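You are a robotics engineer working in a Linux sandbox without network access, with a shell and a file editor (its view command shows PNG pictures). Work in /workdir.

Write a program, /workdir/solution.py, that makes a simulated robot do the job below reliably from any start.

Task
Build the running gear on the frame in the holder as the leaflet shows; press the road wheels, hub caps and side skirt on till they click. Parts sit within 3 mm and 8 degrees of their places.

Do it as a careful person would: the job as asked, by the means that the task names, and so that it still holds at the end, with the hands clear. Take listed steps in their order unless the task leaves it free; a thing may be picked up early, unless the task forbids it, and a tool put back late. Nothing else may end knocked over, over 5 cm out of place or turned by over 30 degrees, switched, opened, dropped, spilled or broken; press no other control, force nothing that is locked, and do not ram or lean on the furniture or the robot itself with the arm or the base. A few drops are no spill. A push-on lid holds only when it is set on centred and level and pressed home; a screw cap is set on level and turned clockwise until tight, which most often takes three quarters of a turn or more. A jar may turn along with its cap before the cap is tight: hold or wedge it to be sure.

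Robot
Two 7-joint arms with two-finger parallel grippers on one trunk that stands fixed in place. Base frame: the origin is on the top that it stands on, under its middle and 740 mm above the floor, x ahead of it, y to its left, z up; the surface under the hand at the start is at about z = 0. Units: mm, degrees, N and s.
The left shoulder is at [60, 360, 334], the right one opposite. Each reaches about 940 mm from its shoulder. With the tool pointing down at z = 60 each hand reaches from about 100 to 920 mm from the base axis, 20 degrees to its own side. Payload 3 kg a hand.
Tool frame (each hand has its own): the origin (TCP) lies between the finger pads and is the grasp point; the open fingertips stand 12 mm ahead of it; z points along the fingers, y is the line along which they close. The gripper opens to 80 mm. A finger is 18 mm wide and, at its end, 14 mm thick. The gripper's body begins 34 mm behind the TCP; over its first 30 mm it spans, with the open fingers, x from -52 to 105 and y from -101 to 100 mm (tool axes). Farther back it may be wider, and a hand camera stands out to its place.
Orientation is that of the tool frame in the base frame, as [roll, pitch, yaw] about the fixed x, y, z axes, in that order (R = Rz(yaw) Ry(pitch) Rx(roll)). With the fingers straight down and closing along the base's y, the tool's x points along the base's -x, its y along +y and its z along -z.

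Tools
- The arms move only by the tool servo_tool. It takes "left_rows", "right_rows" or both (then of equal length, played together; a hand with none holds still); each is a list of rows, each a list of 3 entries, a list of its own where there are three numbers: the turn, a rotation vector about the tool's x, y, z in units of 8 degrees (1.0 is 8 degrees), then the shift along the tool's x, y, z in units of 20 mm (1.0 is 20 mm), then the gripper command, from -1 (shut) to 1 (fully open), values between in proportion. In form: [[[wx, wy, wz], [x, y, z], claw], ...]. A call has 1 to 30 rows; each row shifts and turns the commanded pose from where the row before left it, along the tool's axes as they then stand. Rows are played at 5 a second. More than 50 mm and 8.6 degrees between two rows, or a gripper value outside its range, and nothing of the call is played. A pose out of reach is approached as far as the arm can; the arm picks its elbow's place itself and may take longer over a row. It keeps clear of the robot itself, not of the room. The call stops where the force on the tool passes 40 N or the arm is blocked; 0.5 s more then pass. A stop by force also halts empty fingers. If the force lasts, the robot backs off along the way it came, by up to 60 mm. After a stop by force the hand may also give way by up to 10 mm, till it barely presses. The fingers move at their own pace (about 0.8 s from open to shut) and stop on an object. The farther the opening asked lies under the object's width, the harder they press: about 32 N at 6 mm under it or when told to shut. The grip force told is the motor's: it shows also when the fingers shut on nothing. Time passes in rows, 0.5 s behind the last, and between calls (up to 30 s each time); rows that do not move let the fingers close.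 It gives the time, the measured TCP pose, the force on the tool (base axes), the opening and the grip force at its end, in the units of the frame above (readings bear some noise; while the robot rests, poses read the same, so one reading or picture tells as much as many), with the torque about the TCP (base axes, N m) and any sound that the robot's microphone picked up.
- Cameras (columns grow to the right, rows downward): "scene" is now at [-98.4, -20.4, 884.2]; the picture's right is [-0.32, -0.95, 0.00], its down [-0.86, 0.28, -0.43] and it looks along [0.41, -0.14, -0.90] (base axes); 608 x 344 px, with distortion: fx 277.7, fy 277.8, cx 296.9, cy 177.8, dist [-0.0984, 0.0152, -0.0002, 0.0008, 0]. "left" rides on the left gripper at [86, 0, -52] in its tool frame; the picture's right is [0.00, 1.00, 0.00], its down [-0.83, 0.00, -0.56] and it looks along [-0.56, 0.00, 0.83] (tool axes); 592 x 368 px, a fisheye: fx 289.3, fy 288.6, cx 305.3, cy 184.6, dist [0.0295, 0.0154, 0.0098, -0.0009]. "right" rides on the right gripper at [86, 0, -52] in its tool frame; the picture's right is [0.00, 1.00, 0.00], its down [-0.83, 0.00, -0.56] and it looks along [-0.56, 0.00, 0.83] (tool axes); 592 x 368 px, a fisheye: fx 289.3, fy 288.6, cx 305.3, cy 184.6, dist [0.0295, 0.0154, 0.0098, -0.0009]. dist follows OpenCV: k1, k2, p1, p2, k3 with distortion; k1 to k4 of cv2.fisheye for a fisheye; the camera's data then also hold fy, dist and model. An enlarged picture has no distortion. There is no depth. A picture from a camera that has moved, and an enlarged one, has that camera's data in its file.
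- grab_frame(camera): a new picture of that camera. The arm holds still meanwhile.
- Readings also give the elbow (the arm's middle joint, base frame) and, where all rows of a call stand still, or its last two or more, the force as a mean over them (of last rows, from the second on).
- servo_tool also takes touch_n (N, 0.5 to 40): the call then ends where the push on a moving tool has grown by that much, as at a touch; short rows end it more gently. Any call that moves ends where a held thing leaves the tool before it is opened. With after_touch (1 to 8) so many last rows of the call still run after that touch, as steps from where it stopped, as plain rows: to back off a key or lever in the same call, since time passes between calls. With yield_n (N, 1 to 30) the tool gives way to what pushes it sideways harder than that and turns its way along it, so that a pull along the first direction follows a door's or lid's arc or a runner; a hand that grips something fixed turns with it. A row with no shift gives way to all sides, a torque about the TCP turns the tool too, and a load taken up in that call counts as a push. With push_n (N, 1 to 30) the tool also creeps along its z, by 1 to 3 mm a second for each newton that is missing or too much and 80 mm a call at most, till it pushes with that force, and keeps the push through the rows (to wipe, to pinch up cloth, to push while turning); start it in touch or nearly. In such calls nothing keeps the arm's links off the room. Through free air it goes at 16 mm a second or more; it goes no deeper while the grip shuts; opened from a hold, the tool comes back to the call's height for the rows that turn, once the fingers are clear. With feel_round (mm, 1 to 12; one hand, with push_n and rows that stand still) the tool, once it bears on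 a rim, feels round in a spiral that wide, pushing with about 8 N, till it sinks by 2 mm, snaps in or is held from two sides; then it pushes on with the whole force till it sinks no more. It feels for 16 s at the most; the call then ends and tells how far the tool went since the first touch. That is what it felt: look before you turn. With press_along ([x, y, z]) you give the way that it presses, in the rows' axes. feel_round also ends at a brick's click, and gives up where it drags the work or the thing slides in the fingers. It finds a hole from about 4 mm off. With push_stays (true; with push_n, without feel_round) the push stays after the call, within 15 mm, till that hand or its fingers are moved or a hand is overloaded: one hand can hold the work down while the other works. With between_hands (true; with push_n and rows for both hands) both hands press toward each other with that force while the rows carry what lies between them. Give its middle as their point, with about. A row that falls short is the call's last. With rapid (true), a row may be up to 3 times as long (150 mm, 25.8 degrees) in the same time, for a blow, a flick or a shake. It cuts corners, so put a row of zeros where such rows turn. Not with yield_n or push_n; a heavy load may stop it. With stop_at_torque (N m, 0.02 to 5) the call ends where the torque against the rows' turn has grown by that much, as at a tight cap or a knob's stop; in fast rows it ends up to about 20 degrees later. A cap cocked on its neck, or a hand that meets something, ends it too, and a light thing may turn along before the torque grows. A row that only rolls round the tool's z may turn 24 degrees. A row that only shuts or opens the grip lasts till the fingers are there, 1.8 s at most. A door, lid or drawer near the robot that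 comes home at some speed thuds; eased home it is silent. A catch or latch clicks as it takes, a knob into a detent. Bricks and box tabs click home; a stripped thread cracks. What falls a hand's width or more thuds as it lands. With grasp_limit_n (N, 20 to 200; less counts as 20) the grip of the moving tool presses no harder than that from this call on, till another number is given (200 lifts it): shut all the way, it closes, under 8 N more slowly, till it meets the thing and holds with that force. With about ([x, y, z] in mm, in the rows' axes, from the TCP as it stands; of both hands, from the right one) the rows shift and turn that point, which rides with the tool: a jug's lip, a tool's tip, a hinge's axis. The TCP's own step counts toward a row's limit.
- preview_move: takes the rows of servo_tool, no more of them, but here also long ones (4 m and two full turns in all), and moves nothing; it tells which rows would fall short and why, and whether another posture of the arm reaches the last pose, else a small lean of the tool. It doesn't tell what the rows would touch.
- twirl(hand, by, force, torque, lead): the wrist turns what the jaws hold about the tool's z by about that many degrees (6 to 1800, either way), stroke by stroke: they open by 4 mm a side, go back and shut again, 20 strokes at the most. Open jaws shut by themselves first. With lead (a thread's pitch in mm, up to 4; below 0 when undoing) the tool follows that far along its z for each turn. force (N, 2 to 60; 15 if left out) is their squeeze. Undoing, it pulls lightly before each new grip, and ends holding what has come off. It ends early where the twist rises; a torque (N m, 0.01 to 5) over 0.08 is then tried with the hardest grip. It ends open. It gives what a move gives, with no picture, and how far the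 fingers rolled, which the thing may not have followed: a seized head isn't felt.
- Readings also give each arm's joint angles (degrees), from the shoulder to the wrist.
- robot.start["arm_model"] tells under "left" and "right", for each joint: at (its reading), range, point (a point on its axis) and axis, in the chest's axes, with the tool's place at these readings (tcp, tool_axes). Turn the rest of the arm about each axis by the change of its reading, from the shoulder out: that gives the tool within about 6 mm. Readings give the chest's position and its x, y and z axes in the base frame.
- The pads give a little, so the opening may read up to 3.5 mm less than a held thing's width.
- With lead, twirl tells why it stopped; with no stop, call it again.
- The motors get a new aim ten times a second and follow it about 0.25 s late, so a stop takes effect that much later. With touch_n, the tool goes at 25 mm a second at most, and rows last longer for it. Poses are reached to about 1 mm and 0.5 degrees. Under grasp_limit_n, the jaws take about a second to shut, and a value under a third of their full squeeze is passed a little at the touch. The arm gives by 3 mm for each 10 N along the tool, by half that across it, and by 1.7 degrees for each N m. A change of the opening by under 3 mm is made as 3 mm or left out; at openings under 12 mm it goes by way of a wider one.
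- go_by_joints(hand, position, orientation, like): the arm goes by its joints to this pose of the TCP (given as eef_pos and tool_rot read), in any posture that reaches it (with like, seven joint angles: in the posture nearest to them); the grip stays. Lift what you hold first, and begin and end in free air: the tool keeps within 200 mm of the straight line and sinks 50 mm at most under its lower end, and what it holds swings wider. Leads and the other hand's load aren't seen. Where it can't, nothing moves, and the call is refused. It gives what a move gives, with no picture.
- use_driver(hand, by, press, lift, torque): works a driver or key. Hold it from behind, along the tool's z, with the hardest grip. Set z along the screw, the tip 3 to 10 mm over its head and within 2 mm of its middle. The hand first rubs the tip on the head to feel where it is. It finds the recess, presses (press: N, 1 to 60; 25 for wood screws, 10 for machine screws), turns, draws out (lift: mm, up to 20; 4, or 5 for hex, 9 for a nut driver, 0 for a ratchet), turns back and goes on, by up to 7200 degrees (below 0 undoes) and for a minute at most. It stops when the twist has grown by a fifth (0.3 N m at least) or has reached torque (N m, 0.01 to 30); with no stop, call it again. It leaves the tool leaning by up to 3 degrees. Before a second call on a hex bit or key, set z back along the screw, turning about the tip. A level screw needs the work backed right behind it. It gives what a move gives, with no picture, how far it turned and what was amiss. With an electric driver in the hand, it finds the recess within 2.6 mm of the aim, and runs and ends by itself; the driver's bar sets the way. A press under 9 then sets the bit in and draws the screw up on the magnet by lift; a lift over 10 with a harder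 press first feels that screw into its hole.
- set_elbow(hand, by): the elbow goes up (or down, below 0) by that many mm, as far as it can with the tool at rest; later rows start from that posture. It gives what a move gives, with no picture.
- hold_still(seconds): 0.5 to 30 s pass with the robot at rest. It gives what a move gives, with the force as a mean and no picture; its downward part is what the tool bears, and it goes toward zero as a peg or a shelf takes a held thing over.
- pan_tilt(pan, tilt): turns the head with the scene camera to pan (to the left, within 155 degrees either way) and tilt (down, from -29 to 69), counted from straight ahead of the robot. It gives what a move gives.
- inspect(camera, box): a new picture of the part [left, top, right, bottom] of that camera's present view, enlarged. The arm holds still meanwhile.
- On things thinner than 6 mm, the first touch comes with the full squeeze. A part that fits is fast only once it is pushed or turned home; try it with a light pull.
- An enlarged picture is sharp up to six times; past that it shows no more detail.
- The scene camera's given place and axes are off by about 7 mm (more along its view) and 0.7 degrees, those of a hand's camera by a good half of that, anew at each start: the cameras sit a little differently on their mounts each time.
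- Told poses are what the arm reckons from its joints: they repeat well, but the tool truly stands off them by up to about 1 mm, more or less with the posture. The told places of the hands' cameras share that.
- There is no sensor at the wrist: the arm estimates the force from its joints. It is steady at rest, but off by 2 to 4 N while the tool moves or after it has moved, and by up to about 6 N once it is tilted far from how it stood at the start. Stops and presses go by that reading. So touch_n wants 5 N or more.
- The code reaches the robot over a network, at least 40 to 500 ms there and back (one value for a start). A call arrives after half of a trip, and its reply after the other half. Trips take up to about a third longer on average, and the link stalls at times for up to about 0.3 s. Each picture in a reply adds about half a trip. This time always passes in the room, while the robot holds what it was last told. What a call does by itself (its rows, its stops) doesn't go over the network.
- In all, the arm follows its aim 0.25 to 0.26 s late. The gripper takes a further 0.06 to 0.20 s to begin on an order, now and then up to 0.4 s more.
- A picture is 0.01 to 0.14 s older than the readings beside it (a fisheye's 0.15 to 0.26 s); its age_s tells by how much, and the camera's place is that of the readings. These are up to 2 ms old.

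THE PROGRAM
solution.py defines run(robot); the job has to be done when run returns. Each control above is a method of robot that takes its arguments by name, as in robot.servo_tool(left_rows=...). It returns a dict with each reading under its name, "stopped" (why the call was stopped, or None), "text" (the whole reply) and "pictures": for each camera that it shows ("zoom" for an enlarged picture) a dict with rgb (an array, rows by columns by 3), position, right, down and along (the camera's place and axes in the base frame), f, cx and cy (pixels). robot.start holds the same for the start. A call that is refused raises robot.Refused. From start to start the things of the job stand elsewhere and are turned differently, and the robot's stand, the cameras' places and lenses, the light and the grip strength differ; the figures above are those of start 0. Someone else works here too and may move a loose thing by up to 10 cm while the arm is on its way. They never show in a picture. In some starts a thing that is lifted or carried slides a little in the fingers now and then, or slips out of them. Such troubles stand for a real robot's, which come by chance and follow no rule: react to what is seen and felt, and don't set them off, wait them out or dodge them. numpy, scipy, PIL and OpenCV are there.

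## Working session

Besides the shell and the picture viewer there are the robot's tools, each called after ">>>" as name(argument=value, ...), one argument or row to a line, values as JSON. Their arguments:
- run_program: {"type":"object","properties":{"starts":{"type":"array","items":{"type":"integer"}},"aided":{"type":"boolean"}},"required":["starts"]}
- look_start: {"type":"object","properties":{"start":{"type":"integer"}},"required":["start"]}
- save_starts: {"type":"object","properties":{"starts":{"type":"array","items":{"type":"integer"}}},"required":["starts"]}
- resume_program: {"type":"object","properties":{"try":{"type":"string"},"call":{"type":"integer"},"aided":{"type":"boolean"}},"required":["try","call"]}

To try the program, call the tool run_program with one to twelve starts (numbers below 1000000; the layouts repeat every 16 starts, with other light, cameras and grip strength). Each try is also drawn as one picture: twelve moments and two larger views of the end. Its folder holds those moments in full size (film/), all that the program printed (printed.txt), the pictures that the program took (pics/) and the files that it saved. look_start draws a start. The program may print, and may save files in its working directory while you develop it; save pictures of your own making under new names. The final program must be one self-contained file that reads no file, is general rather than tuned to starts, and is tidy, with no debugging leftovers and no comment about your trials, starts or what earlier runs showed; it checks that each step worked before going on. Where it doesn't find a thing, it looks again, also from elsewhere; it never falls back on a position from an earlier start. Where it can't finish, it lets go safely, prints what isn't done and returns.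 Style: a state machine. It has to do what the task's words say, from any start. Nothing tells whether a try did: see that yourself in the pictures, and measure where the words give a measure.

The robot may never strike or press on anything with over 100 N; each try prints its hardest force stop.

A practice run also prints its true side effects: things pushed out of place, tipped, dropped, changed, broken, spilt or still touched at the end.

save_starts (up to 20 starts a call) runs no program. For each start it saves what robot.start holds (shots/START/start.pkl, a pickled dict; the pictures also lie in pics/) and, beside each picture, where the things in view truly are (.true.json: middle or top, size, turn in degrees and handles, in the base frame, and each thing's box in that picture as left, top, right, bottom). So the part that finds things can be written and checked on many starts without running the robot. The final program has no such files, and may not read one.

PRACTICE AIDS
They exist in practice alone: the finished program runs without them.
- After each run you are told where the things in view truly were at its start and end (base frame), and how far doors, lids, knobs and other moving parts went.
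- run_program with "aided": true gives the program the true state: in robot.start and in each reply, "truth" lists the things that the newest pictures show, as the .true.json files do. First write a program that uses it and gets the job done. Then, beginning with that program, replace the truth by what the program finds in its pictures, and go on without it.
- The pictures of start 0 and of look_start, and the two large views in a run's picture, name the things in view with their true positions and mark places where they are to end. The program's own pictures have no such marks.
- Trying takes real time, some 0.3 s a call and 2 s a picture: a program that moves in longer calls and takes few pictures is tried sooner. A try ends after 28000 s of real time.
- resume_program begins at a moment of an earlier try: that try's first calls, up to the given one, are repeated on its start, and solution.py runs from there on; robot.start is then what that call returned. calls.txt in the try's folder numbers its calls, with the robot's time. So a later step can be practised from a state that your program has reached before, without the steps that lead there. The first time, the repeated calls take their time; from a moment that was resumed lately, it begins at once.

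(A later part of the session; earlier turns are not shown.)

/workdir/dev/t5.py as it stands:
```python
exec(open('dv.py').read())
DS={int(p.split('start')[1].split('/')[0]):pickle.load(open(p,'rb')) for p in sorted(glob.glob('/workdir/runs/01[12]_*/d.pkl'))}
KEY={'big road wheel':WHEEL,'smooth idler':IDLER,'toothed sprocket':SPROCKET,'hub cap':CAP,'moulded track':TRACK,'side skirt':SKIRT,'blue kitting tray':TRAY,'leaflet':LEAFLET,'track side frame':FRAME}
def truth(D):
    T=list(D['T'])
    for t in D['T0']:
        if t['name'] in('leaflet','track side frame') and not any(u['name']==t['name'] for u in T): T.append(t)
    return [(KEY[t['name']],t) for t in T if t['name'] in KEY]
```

```bash
cd /workdir; cat dev/src/d_arm.py dev/src/e_table.py
```

```text
# ------------------------------------------------------------------ the arms

TOOL_DOWN = np.diag([-1.0, 1.0, -1.0])
FINGERTIP = 12.0
GIVE = 0.33  # mm that the arm yields along the tool for each N


class Arm:
    """One arm. In its hand's frame z is up, the fingers close along y, and the camera is at -x."""

    def __init__(self, robot, name):
        self.robot, self.name = robot, name
        self.side = 1 if name == 'left' else -1
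        shoulder = robot.start['arm_model'][name]['point'][0]
        self.base = np.add(robot.start['chest position'], shoulder)[:2]
        self.aim = pose()
        self.read(robot.start)
        self.aim, self.opening = self.at.copy(), min(self.gap, 80.0)
        self.mount, self.cast, self.frame = np.zeros(6), np.zeros(2), None
        self.easy_yaw, self.is_parked, self.clicks = -90 * self.side, False, 0

    def winding(self, at):
        """How far the hand is turned inward from pointing away from the arm's base."""
        azimuth = np.degrees(np.arctan2(at[1] - self.base[1], at[0] - self.base[0]))
        return wrapped(self.side * (azimuth - at[3]) - 45) + 45, azimuth

    def unwound(self, at):
        """The same pose, with the yaw that the wrist gets to without passing its stop."""
        winding, azimuth = self.winding(at)
        return pose(*at[:3], azimuth - self.side * winding, *at[4:])

    def may_take(self, at):
        return 252 < apart(at, self.base) < 850 and -112 < self.winding(at)[0] < 204

    def read(self, reply):
        tool = Rotation.from_euler('xyz', reply[self.name + '_tool_rot'], degrees=True)
        self.at = pose_of(reply[self.name + '_eef_pos'], tool.as_matrix() @ TOOL_DOWN, self.aim[3])
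        self.gap, self.was_stopped = reply[self.name + '_finger_gap'], bool(reply.get('stopped'))
        self.is_twisted = abs(reply[self.name + '_joint angles'][2]) > 50

    def rows(self, stops, pace, swing):
        """Rows that lead from the present aim through the stops in straight lines."""
        rows, here = [], self.aim
        for stop in stops:
            way = stop - here
            count = max(1, np.linalg.norm(way[:3]) / pace, np.linalg.norm(way[3:]) / swing)
            for step in np.linspace(here, stop, int(np.ceil(count)) + 1)[1:]:
                axes = rotation(here) @ TOOL_DOWN
                turn = Rotation.from_matrix(axes.T @ rotation(step) @ TOOL_DOWN)
                rows.append([(turn.as_rotvec(degrees=True) / 8).tolist(),
                             ((step - here)[:3] @ axes / 20).tolist(), self.opening / 40 - 1])
                here = step
        return rows

    def play(self, rows, **options):
        for first in range(0, len(rows), 30):
            reply = self.robot.servo_tool(**{self.name + '_rows': rows[first:first + 30]}, **options)
            self.clicks += 'snap' in str(reply.get('heard'))
            if reply['stopped']:
                break
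        return reply

    def go(self, *stops, pace=45.0, swing=8.0, rest=1, **options):
        """Moves through the stops, and tells whether the hand got to the last."""
        moving = np.ptp([self.aim, *stops], axis=0) > 1e-6
        reply = self.play(self.rows([*stops] + [stops[-1]] * rest, pace, swing), **options)
        self.aim = stops[-1].copy()
        self.read(reply)
        astray = np.abs(self.at - self.aim) > (3, 3, 6, 1, 1, 1)
        if reply['stopped']:
            astray |= moving
        self.aim[astray] = self.at[astray]
        return not (reply['stopped'] or astray.any())

    def swing_to(self, goal):
        """Goes to a pose in free air by the joints, into the posture with the elbow on top."""
        winding, azimuth = self.winding(goal)
        tool = Rotation.from_matrix(rotation(goal) @ TOOL_DOWN).as_euler('xyz', degrees=True)
        reply = self.robot.go_by_joints(hand=self.name, position=goal[:3].tolist(), orientation=tool.tolist(),
                                        like=[-self.side * azimuth, 0, 0, 140, 0, 45, -winding])
        self.aim = self.unwound(goal)
        self.read(reply)
        if reply['stopped']:
            self.aim = self.at.copy()
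        return not reply['stopped']

    def rise_to(self, z, **options):
        return self.go(at_height(self.aim, z), **options)

    def touch_down(self, z, force=7.0, pace=3.0):
        """Goes down to z or until it touches something, and tells whether it did touch."""
        self.rise_to(z, pace=pace, rest=0, touch_n=force)
        return self.was_stopped

    def settle(self, goal, tolerance):
        """Steers the hand to where it reads the goal; its joints stick by about a millimetre."""
        for _ in range(5):
            miss = goal - self.at
            if (np.abs(miss) <= tolerance).all():
                break
            self.go(self.aim + miss * (np.abs(miss) > np.divide(tolerance, 2)))

    def press(self, force, *stops, rest=8, **options):
        """Pushes down with a force, through any stops, and then takes the push off again."""
        end = stops[-1] if stops else self.aim
        reply = self.play(self.rows([*stops] + [end] * rest, 4.0, 1.0), push_n=force, **options)
        self.aim = end.copy()
        self.read(reply)
        if self.was_stopped:
            self.aim = self.at.copy()
        else:
            self.aim[2] = self.at[2] - GIVE * max(0.0, reply[self.name + '_force'][2])
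            self.rise_to(self.at[2], pace=3.0, rest=0)

    def grip(self, opening):
        self.opening = opening
        self.read(self.play(self.rows([self.aim], 1.0, 1.0)))

    def reaches(self, *stops):
        rows = self.rows(stops, 200.0, 45.0)
        return 'every row is in reach' in self.robot.preview_move(**{self.name + '_rows': rows})['text']

    def picture(self):
        return self.robot.grab_frame(camera=self.name)['pictures'][self.name]

    def view(self):
        return View(self.picture(), self.mount, self.cast)

    def close_view(self):
        """An enlarged view of what lies between the fingers."""
        wide = View(self.robot.start['pictures'][self.name], self.mount)
        middle = wide.project(np.array(self.robot.start[self.name + '_eef_pos']))
        corner = np.minimum(middle - (90, 60), wide.size - (180, 130)).astype(int)
        picture = self.robot.inspect(camera=self.name, box=[*corner.tolist(), *(corner + (180, 130)).tolist()])
        return View(picture['pictures']['zoom'], self.mount, self.cast)


# ------------------------------------------------------------------ the table

@dataclass(eq=False)
class Part:
    kind: Kind
    at: np.ndarray


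@dataclass(eq=False)
class Seat:
    """A place on the frame.

    The part meets it with its underside at the height `entry`, and goes home with that many
    clicks under the force.
    """
    name: str
    kind: Kind
    place: np.ndarray
    entry: float
    force: float
    clicks: int
    is_filled: bool = False


def seats_in_order():
    wheels = sorted(enumerate(WHEEL_PINS[::-1], 1), key=lambda item: (item[1][1] < 0, abs(item[1][1])))
    return [
        *(Seat(f'road wheel {number}', WHEEL, pose(*pin, 15), WHEEL_PIN_TOP, 25, 1)
          for number, pin in wheels),
        Seat('sprocket', SPROCKET, pose(*SPROCKET_PIN, 15), END_PIN_TOP, 8, 0),
        Seat('idler', IDLER, pose(*IDLER_PIN, 15), END_PIN_TOP, 8, 0),
        Seat('front hub cap', CAP, pose(*IDLER_PIN, 31.5), END_PIN_TOP, 16, 1),
        Seat('rear hub cap', CAP, pose(*SPROCKET_PIN, 31.5), END_PIN_TOP, 16, 1),
        Seat('track', TRACK, pose(-6, 0, 14), 42, 8, 0),
        Seat('side skirt', SKIRT, pose(20, 0, 33), POST_TOP, 30, 2),
    ]


def shows_seated(view, frame, seat):
    kind, place = seat.kind.in_full(), composed(frame, seat.place)
    at, support, _ = fit_thing(view, kind, place, (1.5, 1.5, 0.7, 1, 0, 0), 3, None if kind.is_round else [0])
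    return support > 0.4 and apart(at, place) < 3


# Obstacles are rows (x, y, top): points with all that lies below them taken as solid.

def obstacle_of(kind, at):
    return to_base(at, np.vstack([raised(kind.outline, kind.height), (0, 0, kind.height)]))


HOLDER = np.vstack([
    raised(rectangle(50.3, 178, 4), 8), raised(rectangle(12, 200, 5), 10),
    raised(rectangle(42.7, 170.6, 4), PLATE_TOP + 0.5),
    *(raised(circle(3, pin, 8), WHEEL_PIN_TOP) for pin in WHEEL_PINS),
    *(raised(circle(4, pin, 8), END_PIN_TOP) for pin in (IDLER_PIN, SPROCKET_PIN)),
    *(raised(circle(6, post, 16), POST_TOP) for post in POSTS),
])

LEAFLET_FACE = np.array([(-30 + LEAFLET_LEAN * z, y, z) for y in np.linspace(-215, 215, 30)
                         for z in (*range(0, 90, 3), *range(90, LEAFLET_TOP + 10, 10))])

HEAD_POLE = raised(rectangle(65, 35, 6), 900)


class Table:
    """What is known of the things on the table."""

    def __init__(self, frame, arms):
        self.frame, self.seats = frame, seats_in_order()
        self.robot_body = np.vstack([HEAD_POLE, *(raised(circle(100, arm.base), 400) for arm in arms)])
        self.leaflet, self.trays, self.loose = None, [], []

    def area(self):
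        return 70, self.frame[0] + 320, self.frame[1] - 640, self.frame[1] + 600

    def floor(self, at):
        """The height of what a part lies on there."""
        def lies_on(kind, place):
            return (np.abs(to_local(place, at[:3])[:2]) < (kind.width / 2, kind.length / 2)).all()

        if lies_on(FRAME, self.frame):
            return PLATE_TOP
        return TRAY_FLOOR if any(lies_on(TRAY, tray) for tray in self.trays) else MAT_TOP

    def wanted(self):
        return Counter(seat.kind for seat in self.seats if not seat.is_filled)

    def note(self, views, area, kinds):
        """Records the loose parts of these kinds that the views show, and returns them."""
        seen = [Part(kind, at) for kind in kinds
                for at in find(views, kind, area, self.floor, self.wanted()[kind] + 2)
                if self.may_lie(kind, at)]
        for part in seen:
            only_one = sum(seat.kind is part.kind for seat in self.seats) == 1
            self.loose = [other for other in self.loose if other in seen
                          or not (apart(other.at, part.at) < 12 or only_one and other.kind is part.kind)]
            if not (only_one and any(other.kind is part.kind for other in self.loose)):
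                self.loose.append(part)
        return [part for part in seen if part in self.loose]

    def may_lie(self, kind, at):
        """Rules out parts that are already built in, and those that the leaflet pictures."""
        if self.leaflet is not None:
            x, y, _ = to_local(self.leaflet, at[:3])
            if x > -30 and abs(y) < 270:
                return False
        return all(apart(at, to_base(self.frame, seat.place[:3])) > 14
                   for seat in self.seats if seat.is_filled and seat.kind is kind)

    def obstacles(self, but=None):
        points = [self.robot_body, to_base(self.frame, HOLDER)]
        points += [obstacle_of(seat.kind, composed(self.frame, seat.place))
                   for seat in self.seats if seat.is_filled]
        points += [obstacle_of(TRAY, tray) for tray in self.trays]
        points += [obstacle_of(part.kind, part.at) for part in self.loose if part is not but]
        if self.leaflet is not None:
            points.append(to_base(self.leaflet, LEAFLET_FACE))
        return np.vstack(points)


# Shapes are rows (x0, x1, half width, bottom): boxes that are open toward the top.

def hand_shape(opening):
    return np.array([(-9, 9, opening / 2 + 14, -FINGERTIP), (-10.5, 10.5, opening / 2 + 26, 7),
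                     (-35, 35, 93, 34), (-35, 35, 101, 44), (-105, 52, 25, 34)])


def clearance(shape, at, obstacles):
    """The room that the shape has at that pose, up to 30 mm; below 0 where it collides."""
    near = obstacles[(np.abs(obstacles[:, :2] - at[:2]) < np.abs(shape[:, :3]).max() + 70).all(1)]
    x, y, z = to_local(at, near).T[..., None]
    x0, x1, half_width, bottom = shape.T
    room = np.maximum(np.maximum(x0 - x, x - x1), np.maximum(np.abs(y) - half_width, bottom - z))
    return room.min(initial=30.0)


def route(table, start, goal, shape):
    """Stops from one raised pose to another: straight, or by way of the lane before the frame."""
    obstacles, z = table.obstacles(), max(min(start[2], 200), min(goal[2], 200))
    routes = [[goal]]
    for x in table.frame[0] - np.array([60, 35, 10]):
        leave, arrive = pose(x, start[1], z, *start[3:]), pose(x, goal[1], z, *goal[3:])
        turn = [pose(x, table.frame[1], z, *at[3:]) for at in (start, goal)]
        routes += [[leave, goal], [arrive, goal], [leave, arrive, goal], [leave, *turn, arrive, goal]]

    def room(stops):
        poses = [at for here, there in zip([start] + stops, stops) for at in np.linspace(
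            here, there, int(np.linalg.norm((there - here) * (1, 1, 1, 3, 0, 0)) / 15) + 2)]
        return min(clearance(shape, at, obstacles) for at in poses)

    enough = min(12.0, clearance(shape, start, obstacles), clearance(shape, goal, obstacles)) - 0.5
    return next((stops for stops in routes if room(stops) > enough), None) or max(routes, key=room)


# ------------------------------------------------------------------ planning

@dataclass(frozen=True)
class Handling:
    """How a kind is held: the TCP's height over its underside and the gap that it leaves.

    A long part is held off its middle by one of the offsets, so that the camera sees an end.
    It is looked at in the fingers that far `aside` from its seat, where it stands out. One that
    doesn't click is pressed again at the spots.
    """
    height: float
    gap: float
    offsets: tuple = (0,)
    aside: float = 0
    spots: tuple = ((0, 0),)


HANDLING = {
    WHEEL: Handling(14.5, 30.8), IDLER: Handling(14.5, 27), SPROCKET: Handling(14.5, 26.8),
    CAP: Handling(14.5, 13.9), TRACK: Handling(14.5, 52.8, (56, 48, 40, 30), aside=-120),
    SKIRT: Handling(13.5, 33, (15, 8, 25), spots=((3, 72), (3, -72))),
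}
LEAST_ROOM = 2.5


class Purpose(Enum):
    SEAT = auto()
    STAGE = auto()
    DRAG = auto()


@dataclass(eq=False)
class Plan:
    """An arm takes a part at `grip`, a pose in the part's frame, and brings it to the goal.

    The hand may lean sideways by a few degrees while it takes the part, to gain room.
    """
    purpose: Purpose
    arm: Arm
    part: Part
    grip: np.ndarray
    lean: float
    opening: float
    room: float
    goal: np.ndarray = None

    def hand(self, at):
        return self.arm.unwound(composed(at, self.grip))

    def start(self):
        return leaning(self.hand(self.part.at), self.lean)

    def cost(self):
        start, kind, arm = self.start(), self.part.kind, self.arm
        offset = HANDLING[kind].offsets[0] * (self.purpose is Purpose.SEAT)
        return (4 * max(0, 6 - self.room) - self.room / 10 + 3 * (self.opening < kind.width + 12) + abs(self.lean)
                + abs(np.hypot(*self.grip[:2]) - offset) / 5 + abs(start[3] - arm.easy_yaw) / 15
                + (apart(start, arm.base) + apart(start, self.goal)) / 60 + 2 * arm.is_parked)


def leaning(hand, lean):
    return hand + pose(z=abs(lean) / 4, roll=lean)


def grasps(purpose, arms, part, offsets, obstacles):
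    """The ways to take the part that leave the hand some room."""
    kind = part.kind
    yaws, leans = (range(0, 360, 15), [0]) if kind.is_round else ((-90, 90), (0, 4, -4))
    for yaw, offset, lean in product(yaws, offsets, leans):
        grip = composed(pose(yaw=yaw), pose(-offset, 0, HANDLING[kind].height))
        hand = leaning(composed(part.at, grip), lean)
        takers = [arm for arm in arms if arm.may_take(hand)]
        for opening in kind.width + np.array([16, 10, 6]) if takers else ():
            room = clearance(hand_shape(opening), hand, obstacles)
            if room > LEAST_ROOM:
                yield from (Plan(purpose, arm, part, grip, lean, opening, room) for arm in takers)
            if room > 6:
                break


def seating_plans(table, arms, part, seat, obstacles):
    """Plans that bring the part straight to its seat, with the hand at its easy yaw there."""
    place = composed(table.frame, seat.place)
    for plan in grasps(Purpose.SEAT, arms, part, HANDLING[part.kind].offsets, obstacles):
        plan.goal = pose(*place[:3], plan.arm.easy_yaw - plan.grip[3]) if part.kind.is_round else place
        if abs(plan.hand(plan.goal)[3] - plan.arm.easy_yaw) < 45:
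            yield plan


def free_places(table, part, shifts, turns, obstacles):
    """Poses off the frame where the part would lie clear of other things, the nearest first."""
    kind = part.kind
    shape = np.array([(-kind.width / 2, kind.width / 2, kind.length / 2, -1)])
    changes = sorted(product(shifts, turns), key=lambda change: np.hypot(*change[0]) + abs(change[1]))
    for (x, y), turn in changes:
        at = pose(part.at[0] + x, part.at[1] + y, 0, part.at[3] + turn)
        at[2] = table.floor(at)
        if at[2] < PLATE_TOP and clearance(shape, at, obstacles) > 8:
            yield at


def lane_shifts(table, part):
    """Shifts that bring a part to the lane between the robot and the frame."""
    return [table.frame[:2] - part.at[:2] + shift
            for shift in product(range(-190, -100, 20), range(-60, 61, 30))]


def staging_plans(table, arms, part, seat, obstacles):
    """Plans that lay a long part down again where it can be taken as its seat needs it."""
    offsets = np.linspace(-0.3, 0.3, 7) * part.kind.length
    plans = list(grasps(Purpose.STAGE, arms, part, offsets, obstacles))
    turns = wrapped(table.frame[3] - part.at[3] + np.array([0, 25, -25, 155, -155]))
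    for at in free_places(table, part, lane_shifts(table, part), turns, obstacles) if plans else ():
        onward = seating_plans(table, arms, Part(part.kind, at), seat, obstacles)
        if any(plan.room > 12 and plan.arm.winding(plan.start())[0] < 190 for plan in onward):
            fitting = [replace(plan, goal=at) for plan in plans if plan.arm.may_take(plan.hand(at))
                       and clearance(hand_shape(plan.opening), plan.hand(at), obstacles) > 6]
            if fitting:
                return fitting
    return []


def dragging_plans(table, arms, part, obstacles):
    """Plans that slide a flat part by two fingertips on its top to where the hand has more room."""
    def room(at):
        plans = grasps(Purpose.SEAT, arms, Part(part.kind, at), HANDLING[part.kind].offsets[:1], obstacles)
        return min(9, max((plan.room for plan in plans), default=0)) - apart(at, part.at) / 100

    shifts = [(x, 0) for x in range(-70, 70, 2)]
    skew = wrapped(table.frame[3] - part.at[3], 180)
    goal = max(free_places(table, part, shifts, [skew], obstacles), key=room, default=part.at)
    if room(part.at) > 3.5 or room(goal) < LEAST_ROOM:
        return
    for arm, yaw, x in product(arms, (0, 180), (0, -8)):
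        grip = composed(pose(yaw=yaw), pose(x, 0, part.kind.height + FINGERTIP))
        hand = composed(part.at, grip)
        hand_room = clearance(hand_shape(80), hand, obstacles)
        if arm.may_take(hand) and hand_room > LEAST_ROOM:
            yield Plan(Purpose.DRAG, arm, part, grip, 0, 80.0, hand_room, goal)


def plans_for(table, arms, seat):
    """Plans toward filling the seat, the best first."""
    def best(plans):
        return sorted(plans, key=Plan.cost)[:6]

    parts = [(part, table.obstacles(but=part)) for part in table.loose if part.kind is seat.kind]
    yield from best(plan for part, obstacles in parts
                    for plan in seating_plans(table, arms, part, seat, obstacles))
    for part, obstacles in parts:
        if part.kind is SKIRT:
            yield from best(dragging_plans(table, arms, part, obstacles))
        if not part.kind.is_round:
            yield from best(staging_plans(table, arms, part, seat, obstacles))
```

```bash
cd /workdir; cat dev/src/f_job.py
```

```text
# ------------------------------------------------------------------ the job

class State(Enum):
    SURVEY = auto()
    CALIBRATE = auto()
    SEARCH = auto()
    SWEEP = auto()
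    CHOOSE = auto()
    APPROACH = auto()
    DRAG = auto()
    GRASP = auto()
    CARRY = auto()
    ALIGN = auto()
    INSERT = auto()
    PRESS = auto()
    RELEASE = auto()
    CHECK = auto()
    TAMP = auto()
    SET_DOWN = auto()
    RECOVER = auto()
    INSPECT = auto()
    WITHDRAW = auto()
    END = auto()


# How often a state may be entered for one seat before the job is given up.
PATIENCE = {State.SURVEY: 3, State.CALIBRATE: 3, State.SEARCH: 5, State.SWEEP: 2, State.TAMP: 3,
            State.CHOOSE: 45, State.APPROACH: 25, State.ALIGN: 25}
USUAL_PATIENCE = 9

HEAD_AIMS = [(0, 62), (20, 62), (-20, 62)]
CARRY_HEIGHT, LOOK_HEIGHT = 75.0, 150.0


class Job:
    """The state machine. Each state is a method that returns the next state."""

    def __init__(self, robot):
        self.robot, self.arms = robot, [Arm(robot, 'left'), Arm(robot, 'right')]
        self.table, self.visits = None, Counter()
        self.head_picture, self.frame_picture = None, None
        self.head_mount, self.head_cast = np.zeros(6), np.zeros(2)
        self.plan = None       # what is being done for the present seat
        self.fresh = []        # the parts that the working hand has just seen
        self.held = None       # the held part's pose in the hand's frame
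        self.clicks_before = 0

    @property
    def seat(self):
        return next((seat for seat in self.table.seats if not seat.is_filled), None)

    @property
    def arm(self):
        return self.plan.arm

    def run(self):
        state = State.SURVEY
        while state is not State.END:
            self.visits[state] += 1
            if self.visits[state] > PATIENCE.get(state, USUAL_PATIENCE):
                state = State.WITHDRAW
            try:
                state = getattr(self, state.name.lower())()
            except self.robot.Refused as refusal:
                print(f'The robot refused a move: {refusal}')
                state = State.END if state is State.WITHDRAW else State.RECOVER
        self.report()

    def report(self):
        undone = [seat.name for seat in (self.table.seats if self.table else seats_in_order())
                  if not seat.is_filled]
        print('Not done: ' + ', '.join(undone) if undone else 'The running gear is complete.')

    # ---- moves and looks that several states share

    def shape(self, arm):
        """The hand's shape, with that of the part that it holds."""
        shape = hand_shape(arm.opening)
        if self.held is not None and arm is self.arm:
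            kind, (x, _, z) = self.plan.part.kind, self.held[:3]
            shape = np.vstack([shape, (x - kind.length / 2, x + kind.length / 2, kind.width / 2, z)])
        return shape

    def way(self, arm, goal, height):
        """Stops that lead up to at least that height, across, and down to the goal."""
        start, over = (at_height(at, max(at[2], height)) for at in (arm.aim, arm.unwound(goal)))
        across = route(self.table, start, over, self.shape(arm)) if self.table else [over]
        return [start, *across, at_height(over, goal[2])]

    def hub(self, arm):
        """A pose in free air over the frame, from which the arm may move by its joints."""
        return pose(self.table.frame[0] - 20, self.table.frame[1], 170, arm.easy_yaw)

    def park(self, arm):
        if not arm.is_parked:
            if self.table:
                arm.go(*self.way(arm, self.hub(arm), CARRY_HEIGHT), rest=0)
            arm.is_parked = arm.swing_to(pose(400, 380 * arm.side, 450, arm.easy_yaw))

    def untwist(self, arm):
        """Work near its own base winds an arm's shoulder up; this brings the elbow back on top."""
        if arm.is_twisted:
            arm.go(*self.way(arm, self.hub(arm), CARRY_HEIGHT + 25), rest=0)
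            arm.swing_to(self.hub(arm))

    def take_turn(self, arm):
        """Gets the other arm out of this one's way."""
        for other in self.arms:
            if other is not arm:
                self.park(other)

    def travel(self, arm, goal, height=CARRY_HEIGHT, **options):
        self.take_turn(arm)
        arm.is_parked = False
        if apart(goal, arm.aim) > 100:
            self.untwist(arm)
        return arm.go(*self.way(arm, goal, height), **options)

    def head_zoom(self, middle, half_x, half_y):
        """An enlarged picture of that part of the table from the head camera."""
        wide = View(self.head_picture)
        corners = wide.project(middle + np.array(list(product((-half_x, half_x), (-half_y, half_y), [0]))))
        box = np.r_[np.maximum(corners.min(0), 0), np.minimum(corners.max(0), wide.size)]
        return self.robot.inspect(camera='scene', box=box.astype(int).tolist())['pictures']['zoom']

    def look_round(self, arm, place, reach):
        """Notes the loose parts that the hand's camera shows within reach of the place."""
        area = np.repeat(place[:2], 2) + reach * np.array([-1, 1, -1, 1])
        kinds = [kind for kind in self.table.wanted() if kind.is_round or kind is self.seat.kind]
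        self.fresh = self.table.note([arm.view()], area, kinds)

    def still_holds(self):
        return abs(self.arm.gap - HANDLING[self.plan.part.kind].gap) < 2.5

    def seat_pose(self):
        """The seat's pose as the working arm reckons it."""
        return composed(self.arm.frame, self.seat.place)

    def hand_for(self, at, lift=0.0):
        """The hand's pose that brings the held part upright to a pose, or that far above it."""
        return self.arm.unwound(composed(at + pose(z=lift), inverted(self.held)))

    def hand_over_seat(self, lift):
        place = self.seat_pose()
        if self.seat.kind.is_round:
            place[3] = self.arm.aim[3] + self.held[3]
        return self.hand_for(place, lift)

    def underside(self):
        return composed(self.arm.at, self.held)[2]

    def see_held(self):
        """Measures the part's pose in the fingers, where it may have slid or tipped."""
        arm, kind = self.arm, self.plan.part.kind.in_full()
        view = arm.close_view() if kind.is_round else arm.view()

        def in_hand(values):
            return composed(values * (1, 1, 1, 0, 1, 0), pose(yaw=values[3]))

        guess, spread = pose(*self.held[:4]), (5, 2, 1.5, 3, 1.5 if kind.is_round else 6, 0)
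        fits = [fit_thing(view, kind, guess + pose(pitch=pitch), spread, span,
                          None if kind.is_round else [0], lambda values: composed(arm.at, in_hand(values)))
                for pitch, span in ((0, 3), (0, 10), (6, 5), (-6, 5))]
        values, support, _ = max(fits, key=lambda fit: fit[1] - abs(fit[0][4]) / 100)
        if kind.is_round:
            values[3] = guess[3]
        if support > 0.45:
            self.held = in_hand(values)
        return support > 0.45

    def head_view(self):
        """The frame as the head sees it, with both hands out of the way."""
        for arm in self.arms:
            self.park(arm)
        return View(self.head_zoom(self.table.frame[:3], 90, 200), self.head_mount, self.head_cast)

    # ---- the states

    def survey(self):
        """Finds the frame and the leaflet with the head camera."""
        for arm in self.arms:
            arm.rise_to(max(arm.aim[2], 350), rest=0)
            self.park(arm)
        pan, tilt = HEAD_AIMS[self.visits[State.SURVEY] - 1]
        self.robot.pan_tilt(pan=pan, tilt=tilt)
        self.head_picture = self.robot.grab_frame(camera='scene')['pictures']['scene']
        for place in likely_places(View(self.head_picture), FRAME, (150, 700, -500, 500), 0, 3):
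            self.frame_picture = self.head_zoom(place[:3] + (40, 0, 0), 200, 360)
            view = View(self.frame_picture)
            frame, support, _ = fit_thing(view, FRAME, place, (30, 30, 15, 5, 0, 0), 12)
            if support > 0.6:
                self.head_cast = colour_cast(view, frame)
                self.table = Table(at_height(frame, 0), self.arms)
                self.find_leaflet(View(self.frame_picture, cast=self.head_cast))
                return State.CALIBRATE
        return State.SURVEY

    def find_leaflet(self, view):
        x, y = self.table.frame[:2]
        found = find([view], LEAFLET, (x + 60, x + 330, y - 380, y + 380), lambda at: 0, 2)
        self.table.leaflet = found[0] if found else self.table.leaflet

    def calibrate(self):
        """Measures the bare frame with each hand's camera, and all cameras by the frame."""
        for arm in self.arms:
            if arm.frame is not None:
                continue
            pictures, arm.opening = [], 80.0
            for x, y, z, turn in ((10, 0, 150, 0), (-11, 100, 90, 1), (-11, -70, 90, 1)):
                place = pose(*(self.table.frame[:2] + (x, y * arm.side)), z, turn * arm.easy_yaw)
                self.travel(arm, place, rest=2)
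                pictures.append(arm.picture())
            frame, mount, cast, support = calibrate(
                pictures, self.table.frame, (30, 30, 0.5, 3, 0, 0), (5, 5, 8, 0.5, 0.5, 0.5))
            if support < 0.6:
                return State.SURVEY
            arm.frame, arm.mount, arm.cast = frame, mount, cast
        self.table.frame = np.mean([arm.frame for arm in self.arms], 0)
        _, self.head_mount, self.head_cast, _ = calibrate(
            [self.frame_picture], self.table.frame, np.zeros(6), (5, 5, 8, 0.7, 0.7, 0.7))
        self.find_leaflet(View(self.frame_picture, self.head_mount, self.head_cast))
        return State.SEARCH

    def search(self):
        """Finds the trays and all loose parts with the head camera."""
        table = self.table
        for arm in self.arms:
            self.park(arm)
        views = [View(self.head_zoom(np.array([360, table.frame[1] + y, 0]), 280, 250),
                      self.head_mount, self.head_cast) for y in (350, 0, -350)]
        table.trays = find(views, TRAY, table.area(), lambda at: MAT_TOP, 2) or table.trays
        table.loose, self.fresh = [], []
        table.note(views, table.area(), table.wanted())
        return State.CHOOSE if any(part.kind is self.seat.kind for part in table.loose) else State.SWEEP

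    def sweep(self):
        """Looks over the table with the hands' cameras for a part that the head doesn't see."""
        for arm in self.arms:
            for x, y in ((-60, 40), (-30, 250), (60, 420)):
                place = pose(self.table.frame[0] + x, self.table.frame[1] + y * arm.side, 200)
                for yaw in (arm.easy_yaw, 2 * arm.easy_yaw):
                    if arm.may_take(place + pose(yaw=yaw)):
                        self.travel(arm, place + pose(yaw=yaw), 200, rest=2)
                        self.look_round(arm, place, 300)
                    if any(part.kind is self.seat.kind for part in self.fresh):
                        return State.CHOOSE
        return State.SEARCH

    def look_pose(self, plan):
        start = plan.hand(plan.part.at)
        return at_height(start, CARRY_HEIGHT if plan.part.kind.is_round else LOOK_HEIGHT)

    def choose(self):
        """Picks a part, an arm and a grip for the next seat."""
        if self.seat is None:
            return State.INSPECT
        if self.plan and not self.fresh:
            self.untwist(self.arm)
        for plan in plans_for(self.table, self.arms, self.seat):
            arm, look = plan.arm, self.look_pose(plan)
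            self.take_turn(arm)
            end = plan.hand(plan.goal)
            stops = [*self.way(arm, look, look[2]), plan.start(), look, at_height(end, look[2]), end]
            if arm.reaches(*stops):
                self.plan = plan
                if plan.part not in self.fresh or apart(look, arm.aim) > 40 or abs(look[3] - arm.aim[3]) > 35:
                    return State.APPROACH
                return State.DRAG if plan.purpose is Purpose.DRAG else State.GRASP
        return State.SEARCH

    def approach(self):
        """Goes over the part and looks where it lies now."""
        plan, look = self.plan, self.look_pose(self.plan)
        self.arm.opening = plan.opening
        self.travel(self.arm, look, look[2], rest=2)
        self.table.loose.remove(plan.part)
        self.look_round(self.arm, plan.part.at, 130 if plan.part.kind.is_round else 260)
        return State.CHOOSE

    def come_down(self, hand, top):
        """Goes to just above a part's top and then feels its way down to the pose."""
        arm = self.arm
        above = at_height(hand, top + FINGERTIP + 5)
        arm.opening, self.fresh = self.plan.opening, []
        arrived = arm.go(at_height(hand, arm.aim[2]), at_height(above, above[2] + 15), rest=0)
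        if arrived and not arm.touch_down(above[2], pace=5):
            arm.settle(above, (0.5, 0.5, 3, 1, 1, 1))
            arm.touch_down(hand[2] + max(0.0, arm.aim[2] - arm.at[2]))

    def drag(self):
        arm, plan, part = self.arm, self.plan, self.plan.part
        start, end = plan.start(), plan.hand(plan.goal)
        self.come_down(start - pose(z=5), part.at[2] + part.kind.height)
        if abs(arm.at[2] - start[2]) < 3:
            arm.press(8, at_height(arm.aim + 1.25 * (end - start), arm.aim[2]), rest=1)
            part.at = plan.goal
        arm.rise_to(CARRY_HEIGHT, rest=0)
        return State.CHOOSE

    def grasp(self):
        arm, part, start = self.arm, self.plan.part, self.plan.start()
        self.come_down(start, part.at[2] + part.kind.height)
        if arm.at[2] > start[2] + 2.5:
            return State.RECOVER
        arm.grip(0)
        if not self.still_holds():
            return State.RECOVER
        self.table.loose.remove(part)
        self.held = inverted(self.plan.grip + pose(z=arm.at[2] - start[2] + abs(self.plan.lean) / 4))
        return State.CARRY

    def carry(self):
        arm, plan, kind = self.arm, self.plan, self.plan.part.kind
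        height = CARRY_HEIGHT + (0 if kind.is_round else 25)
        end = at_height(plan.hand(plan.goal), height)
        if plan.purpose is Purpose.SEAT and kind.is_round:
            end[2:4] = self.seat.entry + 10 - self.held[2], self.roomiest_yaw(plan.hand(plan.goal))
        elif plan.purpose is Purpose.SEAT:
            end[0] += HANDLING[kind].aside
        arrived = self.travel(arm, end, height, rest=2)
        if not self.still_holds():
            return State.RECOVER
        return State.ALIGN if arrived and plan.purpose is Purpose.SEAT else State.SET_DOWN

    def roomiest_yaw(self, hand):
        shape, obstacles = hand_shape(self.seat.kind.width + 8), self.table.obstacles()
        above_plate = obstacles[(obstacles[:, 2] > 20) & (np.hypot(*(obstacles[:, :2] - hand[:2]).T) > 17)]
        return hand[3] + max((0, 8, -8, 16, -16), key=lambda turn: min(
            4, clearance(shape, hand + pose(yaw=turn), above_plate)))

    def align(self):
        """Brings the held part over its seat, by where it is seen to sit in the fingers."""
        arm, seat = self.arm, self.seat
        if not self.see_held() or np.abs(self.held[4:]).max() > 10:
            return State.SET_DOWN
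        hover = self.hand_over_seat(seat.entry + 2 - seat.place[2])
        if not seat.kind.is_round:
            arm.go(at_height(hover, arm.aim[2]), hover + pose(z=15), pace=20, rest=0)
        arm.go(at_height(hover, arm.aim[2]), hover, pace=5, rest=0)
        arm.settle(hover, (0.25, 0.25, 1.2, 2 if seat.kind.is_round else 0.1, 0.5, 0.5))
        return State.INSERT if self.still_holds() else State.RECOVER

    def insert(self):
        """Lowers the part onto its pins, and feels for them if it bears on top."""
        arm, seat = self.arm, self.seat
        self.clicks_before = arm.clicks
        arm.touch_down(self.hand_over_seat(0)[2], force=9, pace=2)
        if self.underside() > seat.place[2] + 3.2:
            arm.press(10, feel_round=3)
        if not self.still_holds():
            return State.RECOVER
        if self.underside() < seat.place[2] + 3.2 or arm.clicks > self.clicks_before:
            return State.PRESS
        arm.rise_to(seat.entry + 12 - self.held[2], pace=10, rest=0)
        return State.CARRY if self.visits[State.INSERT] % 3 else State.SET_DOWN

    def press(self):
        self.arm.press(self.seat.force)
        return State.RELEASE

    def let_go(self, height):
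        self.arm.grip(self.plan.part.kind.width + 8)
        self.held = None
        self.arm.go(at_height(self.arm.aim, self.arm.aim[2] + 25), pace=12, rest=0)
        self.arm.rise_to(height, rest=2)

    def release(self):
        self.let_go(CARRY_HEIGHT + 10)
        return State.CHECK

    def check(self):
        """Looks whether the part is on its seat; one that should click has to have been heard to."""
        arm, seat = self.arm, self.seat
        view, frame = (arm.view(), arm.frame) if seat.kind.is_round else (self.head_view(), self.table.frame)
        if not shows_seated(view, frame, seat):
            return State.RECOVER
        if arm.clicks - self.clicks_before < seat.clicks and self.visits[State.TAMP] < 2:
            return State.TAMP
        seat.is_filled = True
        self.visits.clear()
        return State.CHOOSE

    def tamp(self):
        """Presses a part that hasn't clicked with the shut fingertips."""
        arm, seat, place = self.arm, self.seat, self.seat_pose()
        arm.grip(0)
        for x, y in HANDLING[seat.kind].spots:
            spot = pose(*to_base(place, (x, y, seat.kind.height + FINGERTIP)), arm.easy_yaw)
            self.travel(arm, spot + pose(z=9), rest=0)
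            arm.touch_down(spot[2] - 3)
            arm.press(seat.force)
        arm.rise_to(CARRY_HEIGHT, rest=0)
        arm.opening = seat.kind.width + 16
        arm.rise_to(CARRY_HEIGHT + 10, rest=2)
        return State.CHECK

    def set_down(self):
        """Lays the held part down: where the plan wants it, where it lay, or on a free place."""
        arm, plan, table = self.arm, self.plan, self.table
        part, obstacles = plan.part, table.obstacles()
        places = [plan.goal] * (plan.purpose is Purpose.STAGE) + [part.at]
        places += free_places(table, part, lane_shifts(table, part), [0, 90, -90, 180], obstacles)
        opening = part.kind.width + 8
        for at in places:
            hand = self.hand_for(at)
            if arm.may_take(hand) and clearance(hand_shape(opening), hand, obstacles) > 5:
                break
        arrived = self.travel(arm, hand + pose(z=12), CARRY_HEIGHT + 25, rest=0)
        if not self.still_holds():
            return State.RECOVER
        if not (arm.touch_down(hand[2] - 8, force=6) and self.underside() < at[2] + 15 or arrived):
            return State.SET_DOWN
        arm.rise_to(arm.at[2], rest=0)
        table.loose.append(Part(part.kind, at))
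        self.let_go(CARRY_HEIGHT)
        return State.CHOOSE

    def recover(self):
        """Opens, draws back and looks afresh, after a miss, a knock or a slip."""
        if self.plan is None or self.seat is None:
            return State.WITHDRAW
        arm, part = self.arm, self.plan.part
        if self.held is not None and self.still_holds():
            return State.SET_DOWN
        self.held = None
        if part in self.table.loose:
            self.table.loose.remove(part)
        arm.grip(max(self.plan.opening, min(arm.gap + 6, 80)))
        arm.rise_to(LOOK_HEIGHT, rest=2)
        self.look_round(arm, arm.at, 260)
        return State.CHOOSE if any(other.kind is part.kind for other in self.fresh) else State.SEARCH

    def inspect(self):
        """Looks the finished work over; the hub caps hide the idler and the sprocket."""
        view = self.head_view()
        for seat in self.table.seats:
            seat.is_filled = seat.kind in (IDLER, SPROCKET) or shows_seated(view, self.table.frame, seat)
        return State.WITHDRAW

    def withdraw(self):
        if self.held is not None and self.still_holds():
            self.set_down()
        for arm in self.arms:
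            self.park(arm)
        return State.END


def run(robot):
    Job(robot).run()
```

```bash
cd /workdir; cat dev/dbg.py dev/lg.sh dev/sub.py dev/dv.py dev/t15.py; ls runs; nproc
```

```text
# ---- development logging
import pickle as _pk
_LOG = open('log.txt', 'w')
def _l(*a): print(*a, file=_LOG, flush=True)
np.set_printoptions(suppress=True, precision=1, linewidth=250)
_NOW = [0.0]; _N = [0]
class _Rob:
    def __init__(s, r): s._r = r; s.start = r.start; s.Refused = r.Refused
    def __getattr__(s, n):
        f = getattr(s._r, n)
        def g(**k):
            r = f(**k); _N[0] += 1
            _NOW[0] = r.get('time', _NOW[0])
            if n == 'servo_tool':
                side = 'left' if 'left_rows' in k else 'right'
                opt = {a: b for a, b in k.items() if 'rows' not in a}
                if r['stopped'] or r.get('heard') or opt:
                    _l(f"      #{_N[0]} {opt} pos {np.array(r[side+'_eef_pos'])} F {np.array(r[side+'_force'])} gap {r[side+'_finger_gap']} heard {r.get('heard')} stop {str(r['stopped'])[:110]}")
            if n == 'preview_move' and 'every row is in reach' not in r['text']: _l('      preview', r['text'][:200])
            return r
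        return g
def _wrap(name):
    f = getattr(Job, name)
    def g(self):
        n0 = _N[0]; r = f(self); p = self.plan
        x = ''
        if name == 'choose' and p: x = f"{self.seat.name if self.seat else ''} {p.purpose.name} {p.arm.name} part {p.part.at[:4]} start {p.start()} open {p.opening:.0f} room {p.room:.1f} goal {p.goal[:4]}"
        elif name in ('search', 'approach', 'recover', 'sweep'): x = ' '.join(f"{q.kind.name[:4]}{q.at[:3 if q.kind.is_round else 4]}" for q in (self.table.loose if name == 'search' else self.fresh))
        elif name == 'calibrate': x = f"{[(a.frame, a.mount) for a in self.arms]} leaflet {self.table.leaflet}"
        elif p: x = f"at {p.arm.at} gap {p.arm.gap} tw {int(p.arm.is_twisted)}" + (f" part-seat {(composed(p.arm.at, self.held) - self.seat_pose())[:3]}" if self.held is not None else '')
        _l(f"{_NOW[0]:6.1f} #{n0}-{_N[0]} {name} -> {r.name} {x}")
        return r
    setattr(Job, name, g)
for _s in State:
    if hasattr(Job, _s.name.lower()): _wrap(_s.name.lower())
_fit = fit_thing
def fit_thing(view, kind, guess, spread, span, *a):
    r = _fit(view, kind, guess, spread, span, *a)
    if a: _l(f"      fit {kind.name} guess {guess} -> {np.round(r[0], 2).tolist()} sup {r[1]:.2f} inview {r[2]:.2f}")
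    return r
def run(robot):
    job = Job(_Rob(robot))
    try: job.run()
    finally: _pk.dump({a.name: (a.frame, a.mount, a.cast) for a in job.arms} | {'scene': (job.table.frame, job.head_mount, job.head_cast)}, open('cal.pkl', 'wb'))
#!/bin/sh
# lg.sh RUN FROM_TIME [N]: the log from that time on, without the routine lines
awk -v t=$2 '$1+0>=t && $2 ~ /^#/ {p=1} p' /workdir/runs/$1/log.txt | grep -v "touch_n': 7.0.*stop None" | awk '/^ *fit /{n++; if(n>1) next} !/^ *fit /{n=0} 1' | sed 's/  */ /g; s/the force on the tool//; s/the commanded pose.*//; s/stopped in //' | cut -c1-210 | head -${3:-60}
def sub(p,*pairs):
    p='/workdir/dev/src/'+p; s=open(p).read()
    for a,b in pairs:
        assert a in s,(p,a)
        s=s.replace(a,b)
    open(p,'w').write(s)
def between(p,a,b,new):
    p='/workdir/dev/src/'+p; s=open(p).read(); i=s.index(a); j=s.index(b,i)
    open(p,'w').write(s[:i]+new+s[j:])
# offline helpers
import pickle, json, glob, os, sys, time
from PIL import Image, ImageDraw
for f in sorted(glob.glob('/workdir/dev/src/[a-e]_*.py')): exec(compile(open(f).read(), f, 'exec'))
np.set_printoptions(suppress=True, precision=2, linewidth=200)
def pk(path):
    return list(pickle.load(open(path,'rb'))['pictures'].values())[0]
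def draw(view, edges, at, scale=1, box=None, reach=.5):
    im = cv2.resize(view.picture['rgb'], None, fx=scale, fy=scale, interpolation=cv2.INTER_CUBIC)
    allp=[]
    for t in tracings(view, edges, at):
        t.follow(at, reach); m=t.misfit(at)
        for p, tr, mm in zip(t.pixels(at), t.trust, m):
            q=(p+.5)*scale-.5; allp.append(q)
            cv2.circle(im, (int(round(q[0]*16)), int(round(q[1]*16))), 20, (0,255,0) if tr>.5 and abs(mm)<2.5 else (255,0,0), -1, cv2.LINE_AA, 4)
    if box and allp:
        c=(np.min(allp,0)+np.max(allp,0))/2
        im=cv2.getRectSubPix(im,(box,box),(float(round(c[0])),float(round(c[1]))))
    return im
def sheet(ims, cols, name='a', labels=None, rot=True):
    h=max(i.shape[0] for i in ims); w=max(i.shape[1] for i in ims)
    M=np.zeros(((len(ims)+cols-1)//cols*h, cols*w, 3), np.uint8)
    for k,i in enumerate(ims):
        if i.ndim==2: i=np.dstack([i]*3)
        i=np.ascontiguousarray(i[::-1,::-1] if rot else i)
        if labels: cv2.putText(i,labels[k],(3,14),cv2.FONT_HERSHEY_SIMPLEX,.45,(255,255,0),1,cv2.LINE_AA)
        M[k//cols*h:k//cols*h+i.shape[0], k%cols*w:k%cols*w+i.shape[1]]=i
    Image.fromarray(M).save(f'/workdir/pics/{name}.png')
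def load(run,name):
    p=json.load(open(f'/workdir/runs/{run}/pics/{name}.json')); p['rgb']=np.array(Image.open(f'/workdir/runs/{run}/pics/{name}.png').convert('RGB'))
    for k in('position','right','down','along'): p[k]=np.array(p[k])
    return p
def cal(run): return pickle.load(open(f'/workdir/runs/{run}/cal.pkl','rb'))
def hand_of(p):
    # hand pose from a hand camera's wide picture
    y=p['right']; a=p['along']; d=p['down']; ang=np.arctan2(.56,.83)
    zt=np.cos(ang)*a-np.sin(ang)*d; xt=np.cross(y,zt)
    return p['position']-86*xt+52*zt, np.column_stack([-xt,y,-zt])
exec(open('t5.py').read())
class R: pass
def arms_for(s):
    r=R(); r.start=pickle.load(open(f'/workdir/shots/{s}/start.pkl','rb')); A=[Arm(r,n) for n in('left','right')]
    for a in A: a.aim=a.at=pose(400,380*a.side,450,-90*a.side); a.is_parked=True
    return A
def table_for(s):
    T=[]
    for f in glob.glob(f'/workdir/shots/{s}/pics/*.true.json'):
        for t in json.load(open(f))['things']:
            if t['name'] in KEY and not any(u['name']==t['name'] and apart(u['centre'],t['centre'])<5 for u in T): T.append(t)
    P=lambda t,z:pose(*t['centre'][:2],z,wrapped(t['yaw']+90))
    tb=Table(P([t for t in T if KEY[t["name"]] is FRAME][0],0),arms_for(s))
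    for t in T:
        k=KEY[t['name']]
        if k is TRAY: tb.trays.append(pose(*t['centre'][:2],2,t['yaw']))
        elif k is LEAFLET: tb.leaflet=composed(P(t,0),pose(-66.5))
        elif k is not FRAME: tb.loose.append(Part(k,P(t,t['foot_top_z'][0])*[1,1,1,not k.is_round,0,0]))
    return tb
if __name__=='__main__':
  for s in range(16):
    A=arms_for(s); tb=table_for(s); out=[]; t0=time.time()
    for seat in tb.seats:
        for k in range(4):
            p=next(plans_for(tb,A,seat),None)
            if p is None: out.append('NONE '+seat.name); break
            st=p.start()
            if not seat.kind.is_round: out.append(f"| {seat.name[:5]} {p.purpose.name} {p.arm.name[0]} off{np.hypot(*p.grip[:2]):.0f} u{p.arm.winding(st)[0]:.0f} r{p.room:.1f} o{p.opening-seat.kind.width:.0f} L{p.lean}"+('' if p.purpose is Purpose.SEAT else f" d{np.round((p.goal-p.part.at)[[0,1,3]]).astype(int).tolist()}"))
            else: out.append(f"{p.arm.name[0]}{st[3]+90*p.arm.side:.0f}")
            p.arm.at=p.hand(p.goal)
            for a in A:
                a.is_parked=a is not p.arm
            if p.purpose is Purpose.SEAT: tb.loose.remove(p.part); break
            p.part.at=p.goal
        seat.is_filled=True
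    print(s,' '.join(out),round(time.time()-t0,1))
002_start1
003_start4
004_start4
005_start4
006_start4
007_start4
008_start5
009_start1
009_start17
010_start32
010_start34
010_start35
010_start36
010_start38
010_start39
010_start40
010_start42
010_start44
010_start45
010_start46
010_start47
011_start32
012_start34
012_start35
012_start36
012_start38
012_start39
012_start40
012_start42
012_start45
012_start46
013_start36
014_start36
015_start44
016_start36
017_start35
017_start36
017_start38
017_start39
018_start38
019_start33
019_start34
019_start35
019_start36
019_start38
019_start39
019_start40
019_start42
020_start34
2
```

```bash
cd /workdir; grep -n "choose\|preview\|refus" runs/019_start34/log.txt | cut -c1-230 | head -70; tail -5 runs/019_start34/printed.txt | cut -c1-300
```

```text
4:  47.7 #30-31 choose -> APPROACH road wheel 3 SEAT left part [333.1 220.4   6.    0. ] start [333.1 220.4  20.5 -90.    0.    0. ] open 48 room 10.9 goal [ 368.7  -40.3   15.  -360. ]
6:  61.0 #33-34 choose -> GRASP road wheel 3 SEAT left part [333.8 221.1   5.9   0. ] start [333.8 221.1  20.4 -90.    0.    0. ] open 48 room 10.7 goal [ 368.7  -40.3   15.  -360. ]
23:  86.4 #53-54 choose -> APPROACH road wheel 2 SEAT left part [407.8 191.6   6.    0. ] start [407.8 191.6  20.5 -90.    0.    0. ] open 48 room 13.0 goal [ 368.7   -0.3   15.  -360. ]
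25:  89.6 #56-57 choose -> GRASP road wheel 2 SEAT left part [408.  191.4   5.9   0. ] start [408.  191.4  20.4 -90.    0.    0. ] open 48 room 12.9 goal [ 368.7   -0.3   15.  -360. ]
42: 119.1 #76-79 choose -> APPROACH road wheel 1 SEAT right part [ 390.9 -370.8    6.     0. ] start [ 390.9 -370.8   20.5   90.     0.     0. ] open 48 room 14.2 goal [368.7  39.7  15.    0. ]
44: 122.8 #81-82 choose -> GRASP road wheel 1 SEAT right part [ 390.  -371.6    6.3    0. ] start [ 390.  -371.6   20.8   90.     0.     0. ] open 48 room 13.2 goal [368.7  39.7  15.    0. ]
61: 149.1 #101-102 choose -> APPROACH road wheel 4 SEAT right part [ 469.2 -367.6    6.2    0. ] start [ 469.2 -367.6   20.7   90.     0.     0. ] open 48 room 16.0 goal [368.8 -80.3  15.    0. ]
63: 153.0 #104-105 choose -> GRASP road wheel 4 SEAT right part [ 470.  -367.5    6.3    0. ] start [ 470.  -367.5   20.8   90.     0.     0. ] open 48 room 13.4 goal [368.8 -80.3  15.    0. ]
80: 178.8 #125-126 choose -> APPROACH road wheel 5 SEAT right part [ 549.3 -363.4    6.2    0. ] start [ 549.3 -363.4   20.7   90.     0.     0. ] open 48 room 14.7 goal [ 368.8 -120.3   15.     0. ]
82: 185.8 #128-129 choose -> GRASP road wheel 5 SEAT right part [ 549.4 -364.1    6.2    0. ] start [ 549.4 -364.1   20.7   90.     0.     0. ] open 48 room 14.7 goal [ 368.8 -120.3   15.     0. ]
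The robot refused a move: it found no way there; nothing moved
Not done: road wheel 5, road wheel 6, sprocket, idler, front hub cap, rear hub cap, track, side skirt
```

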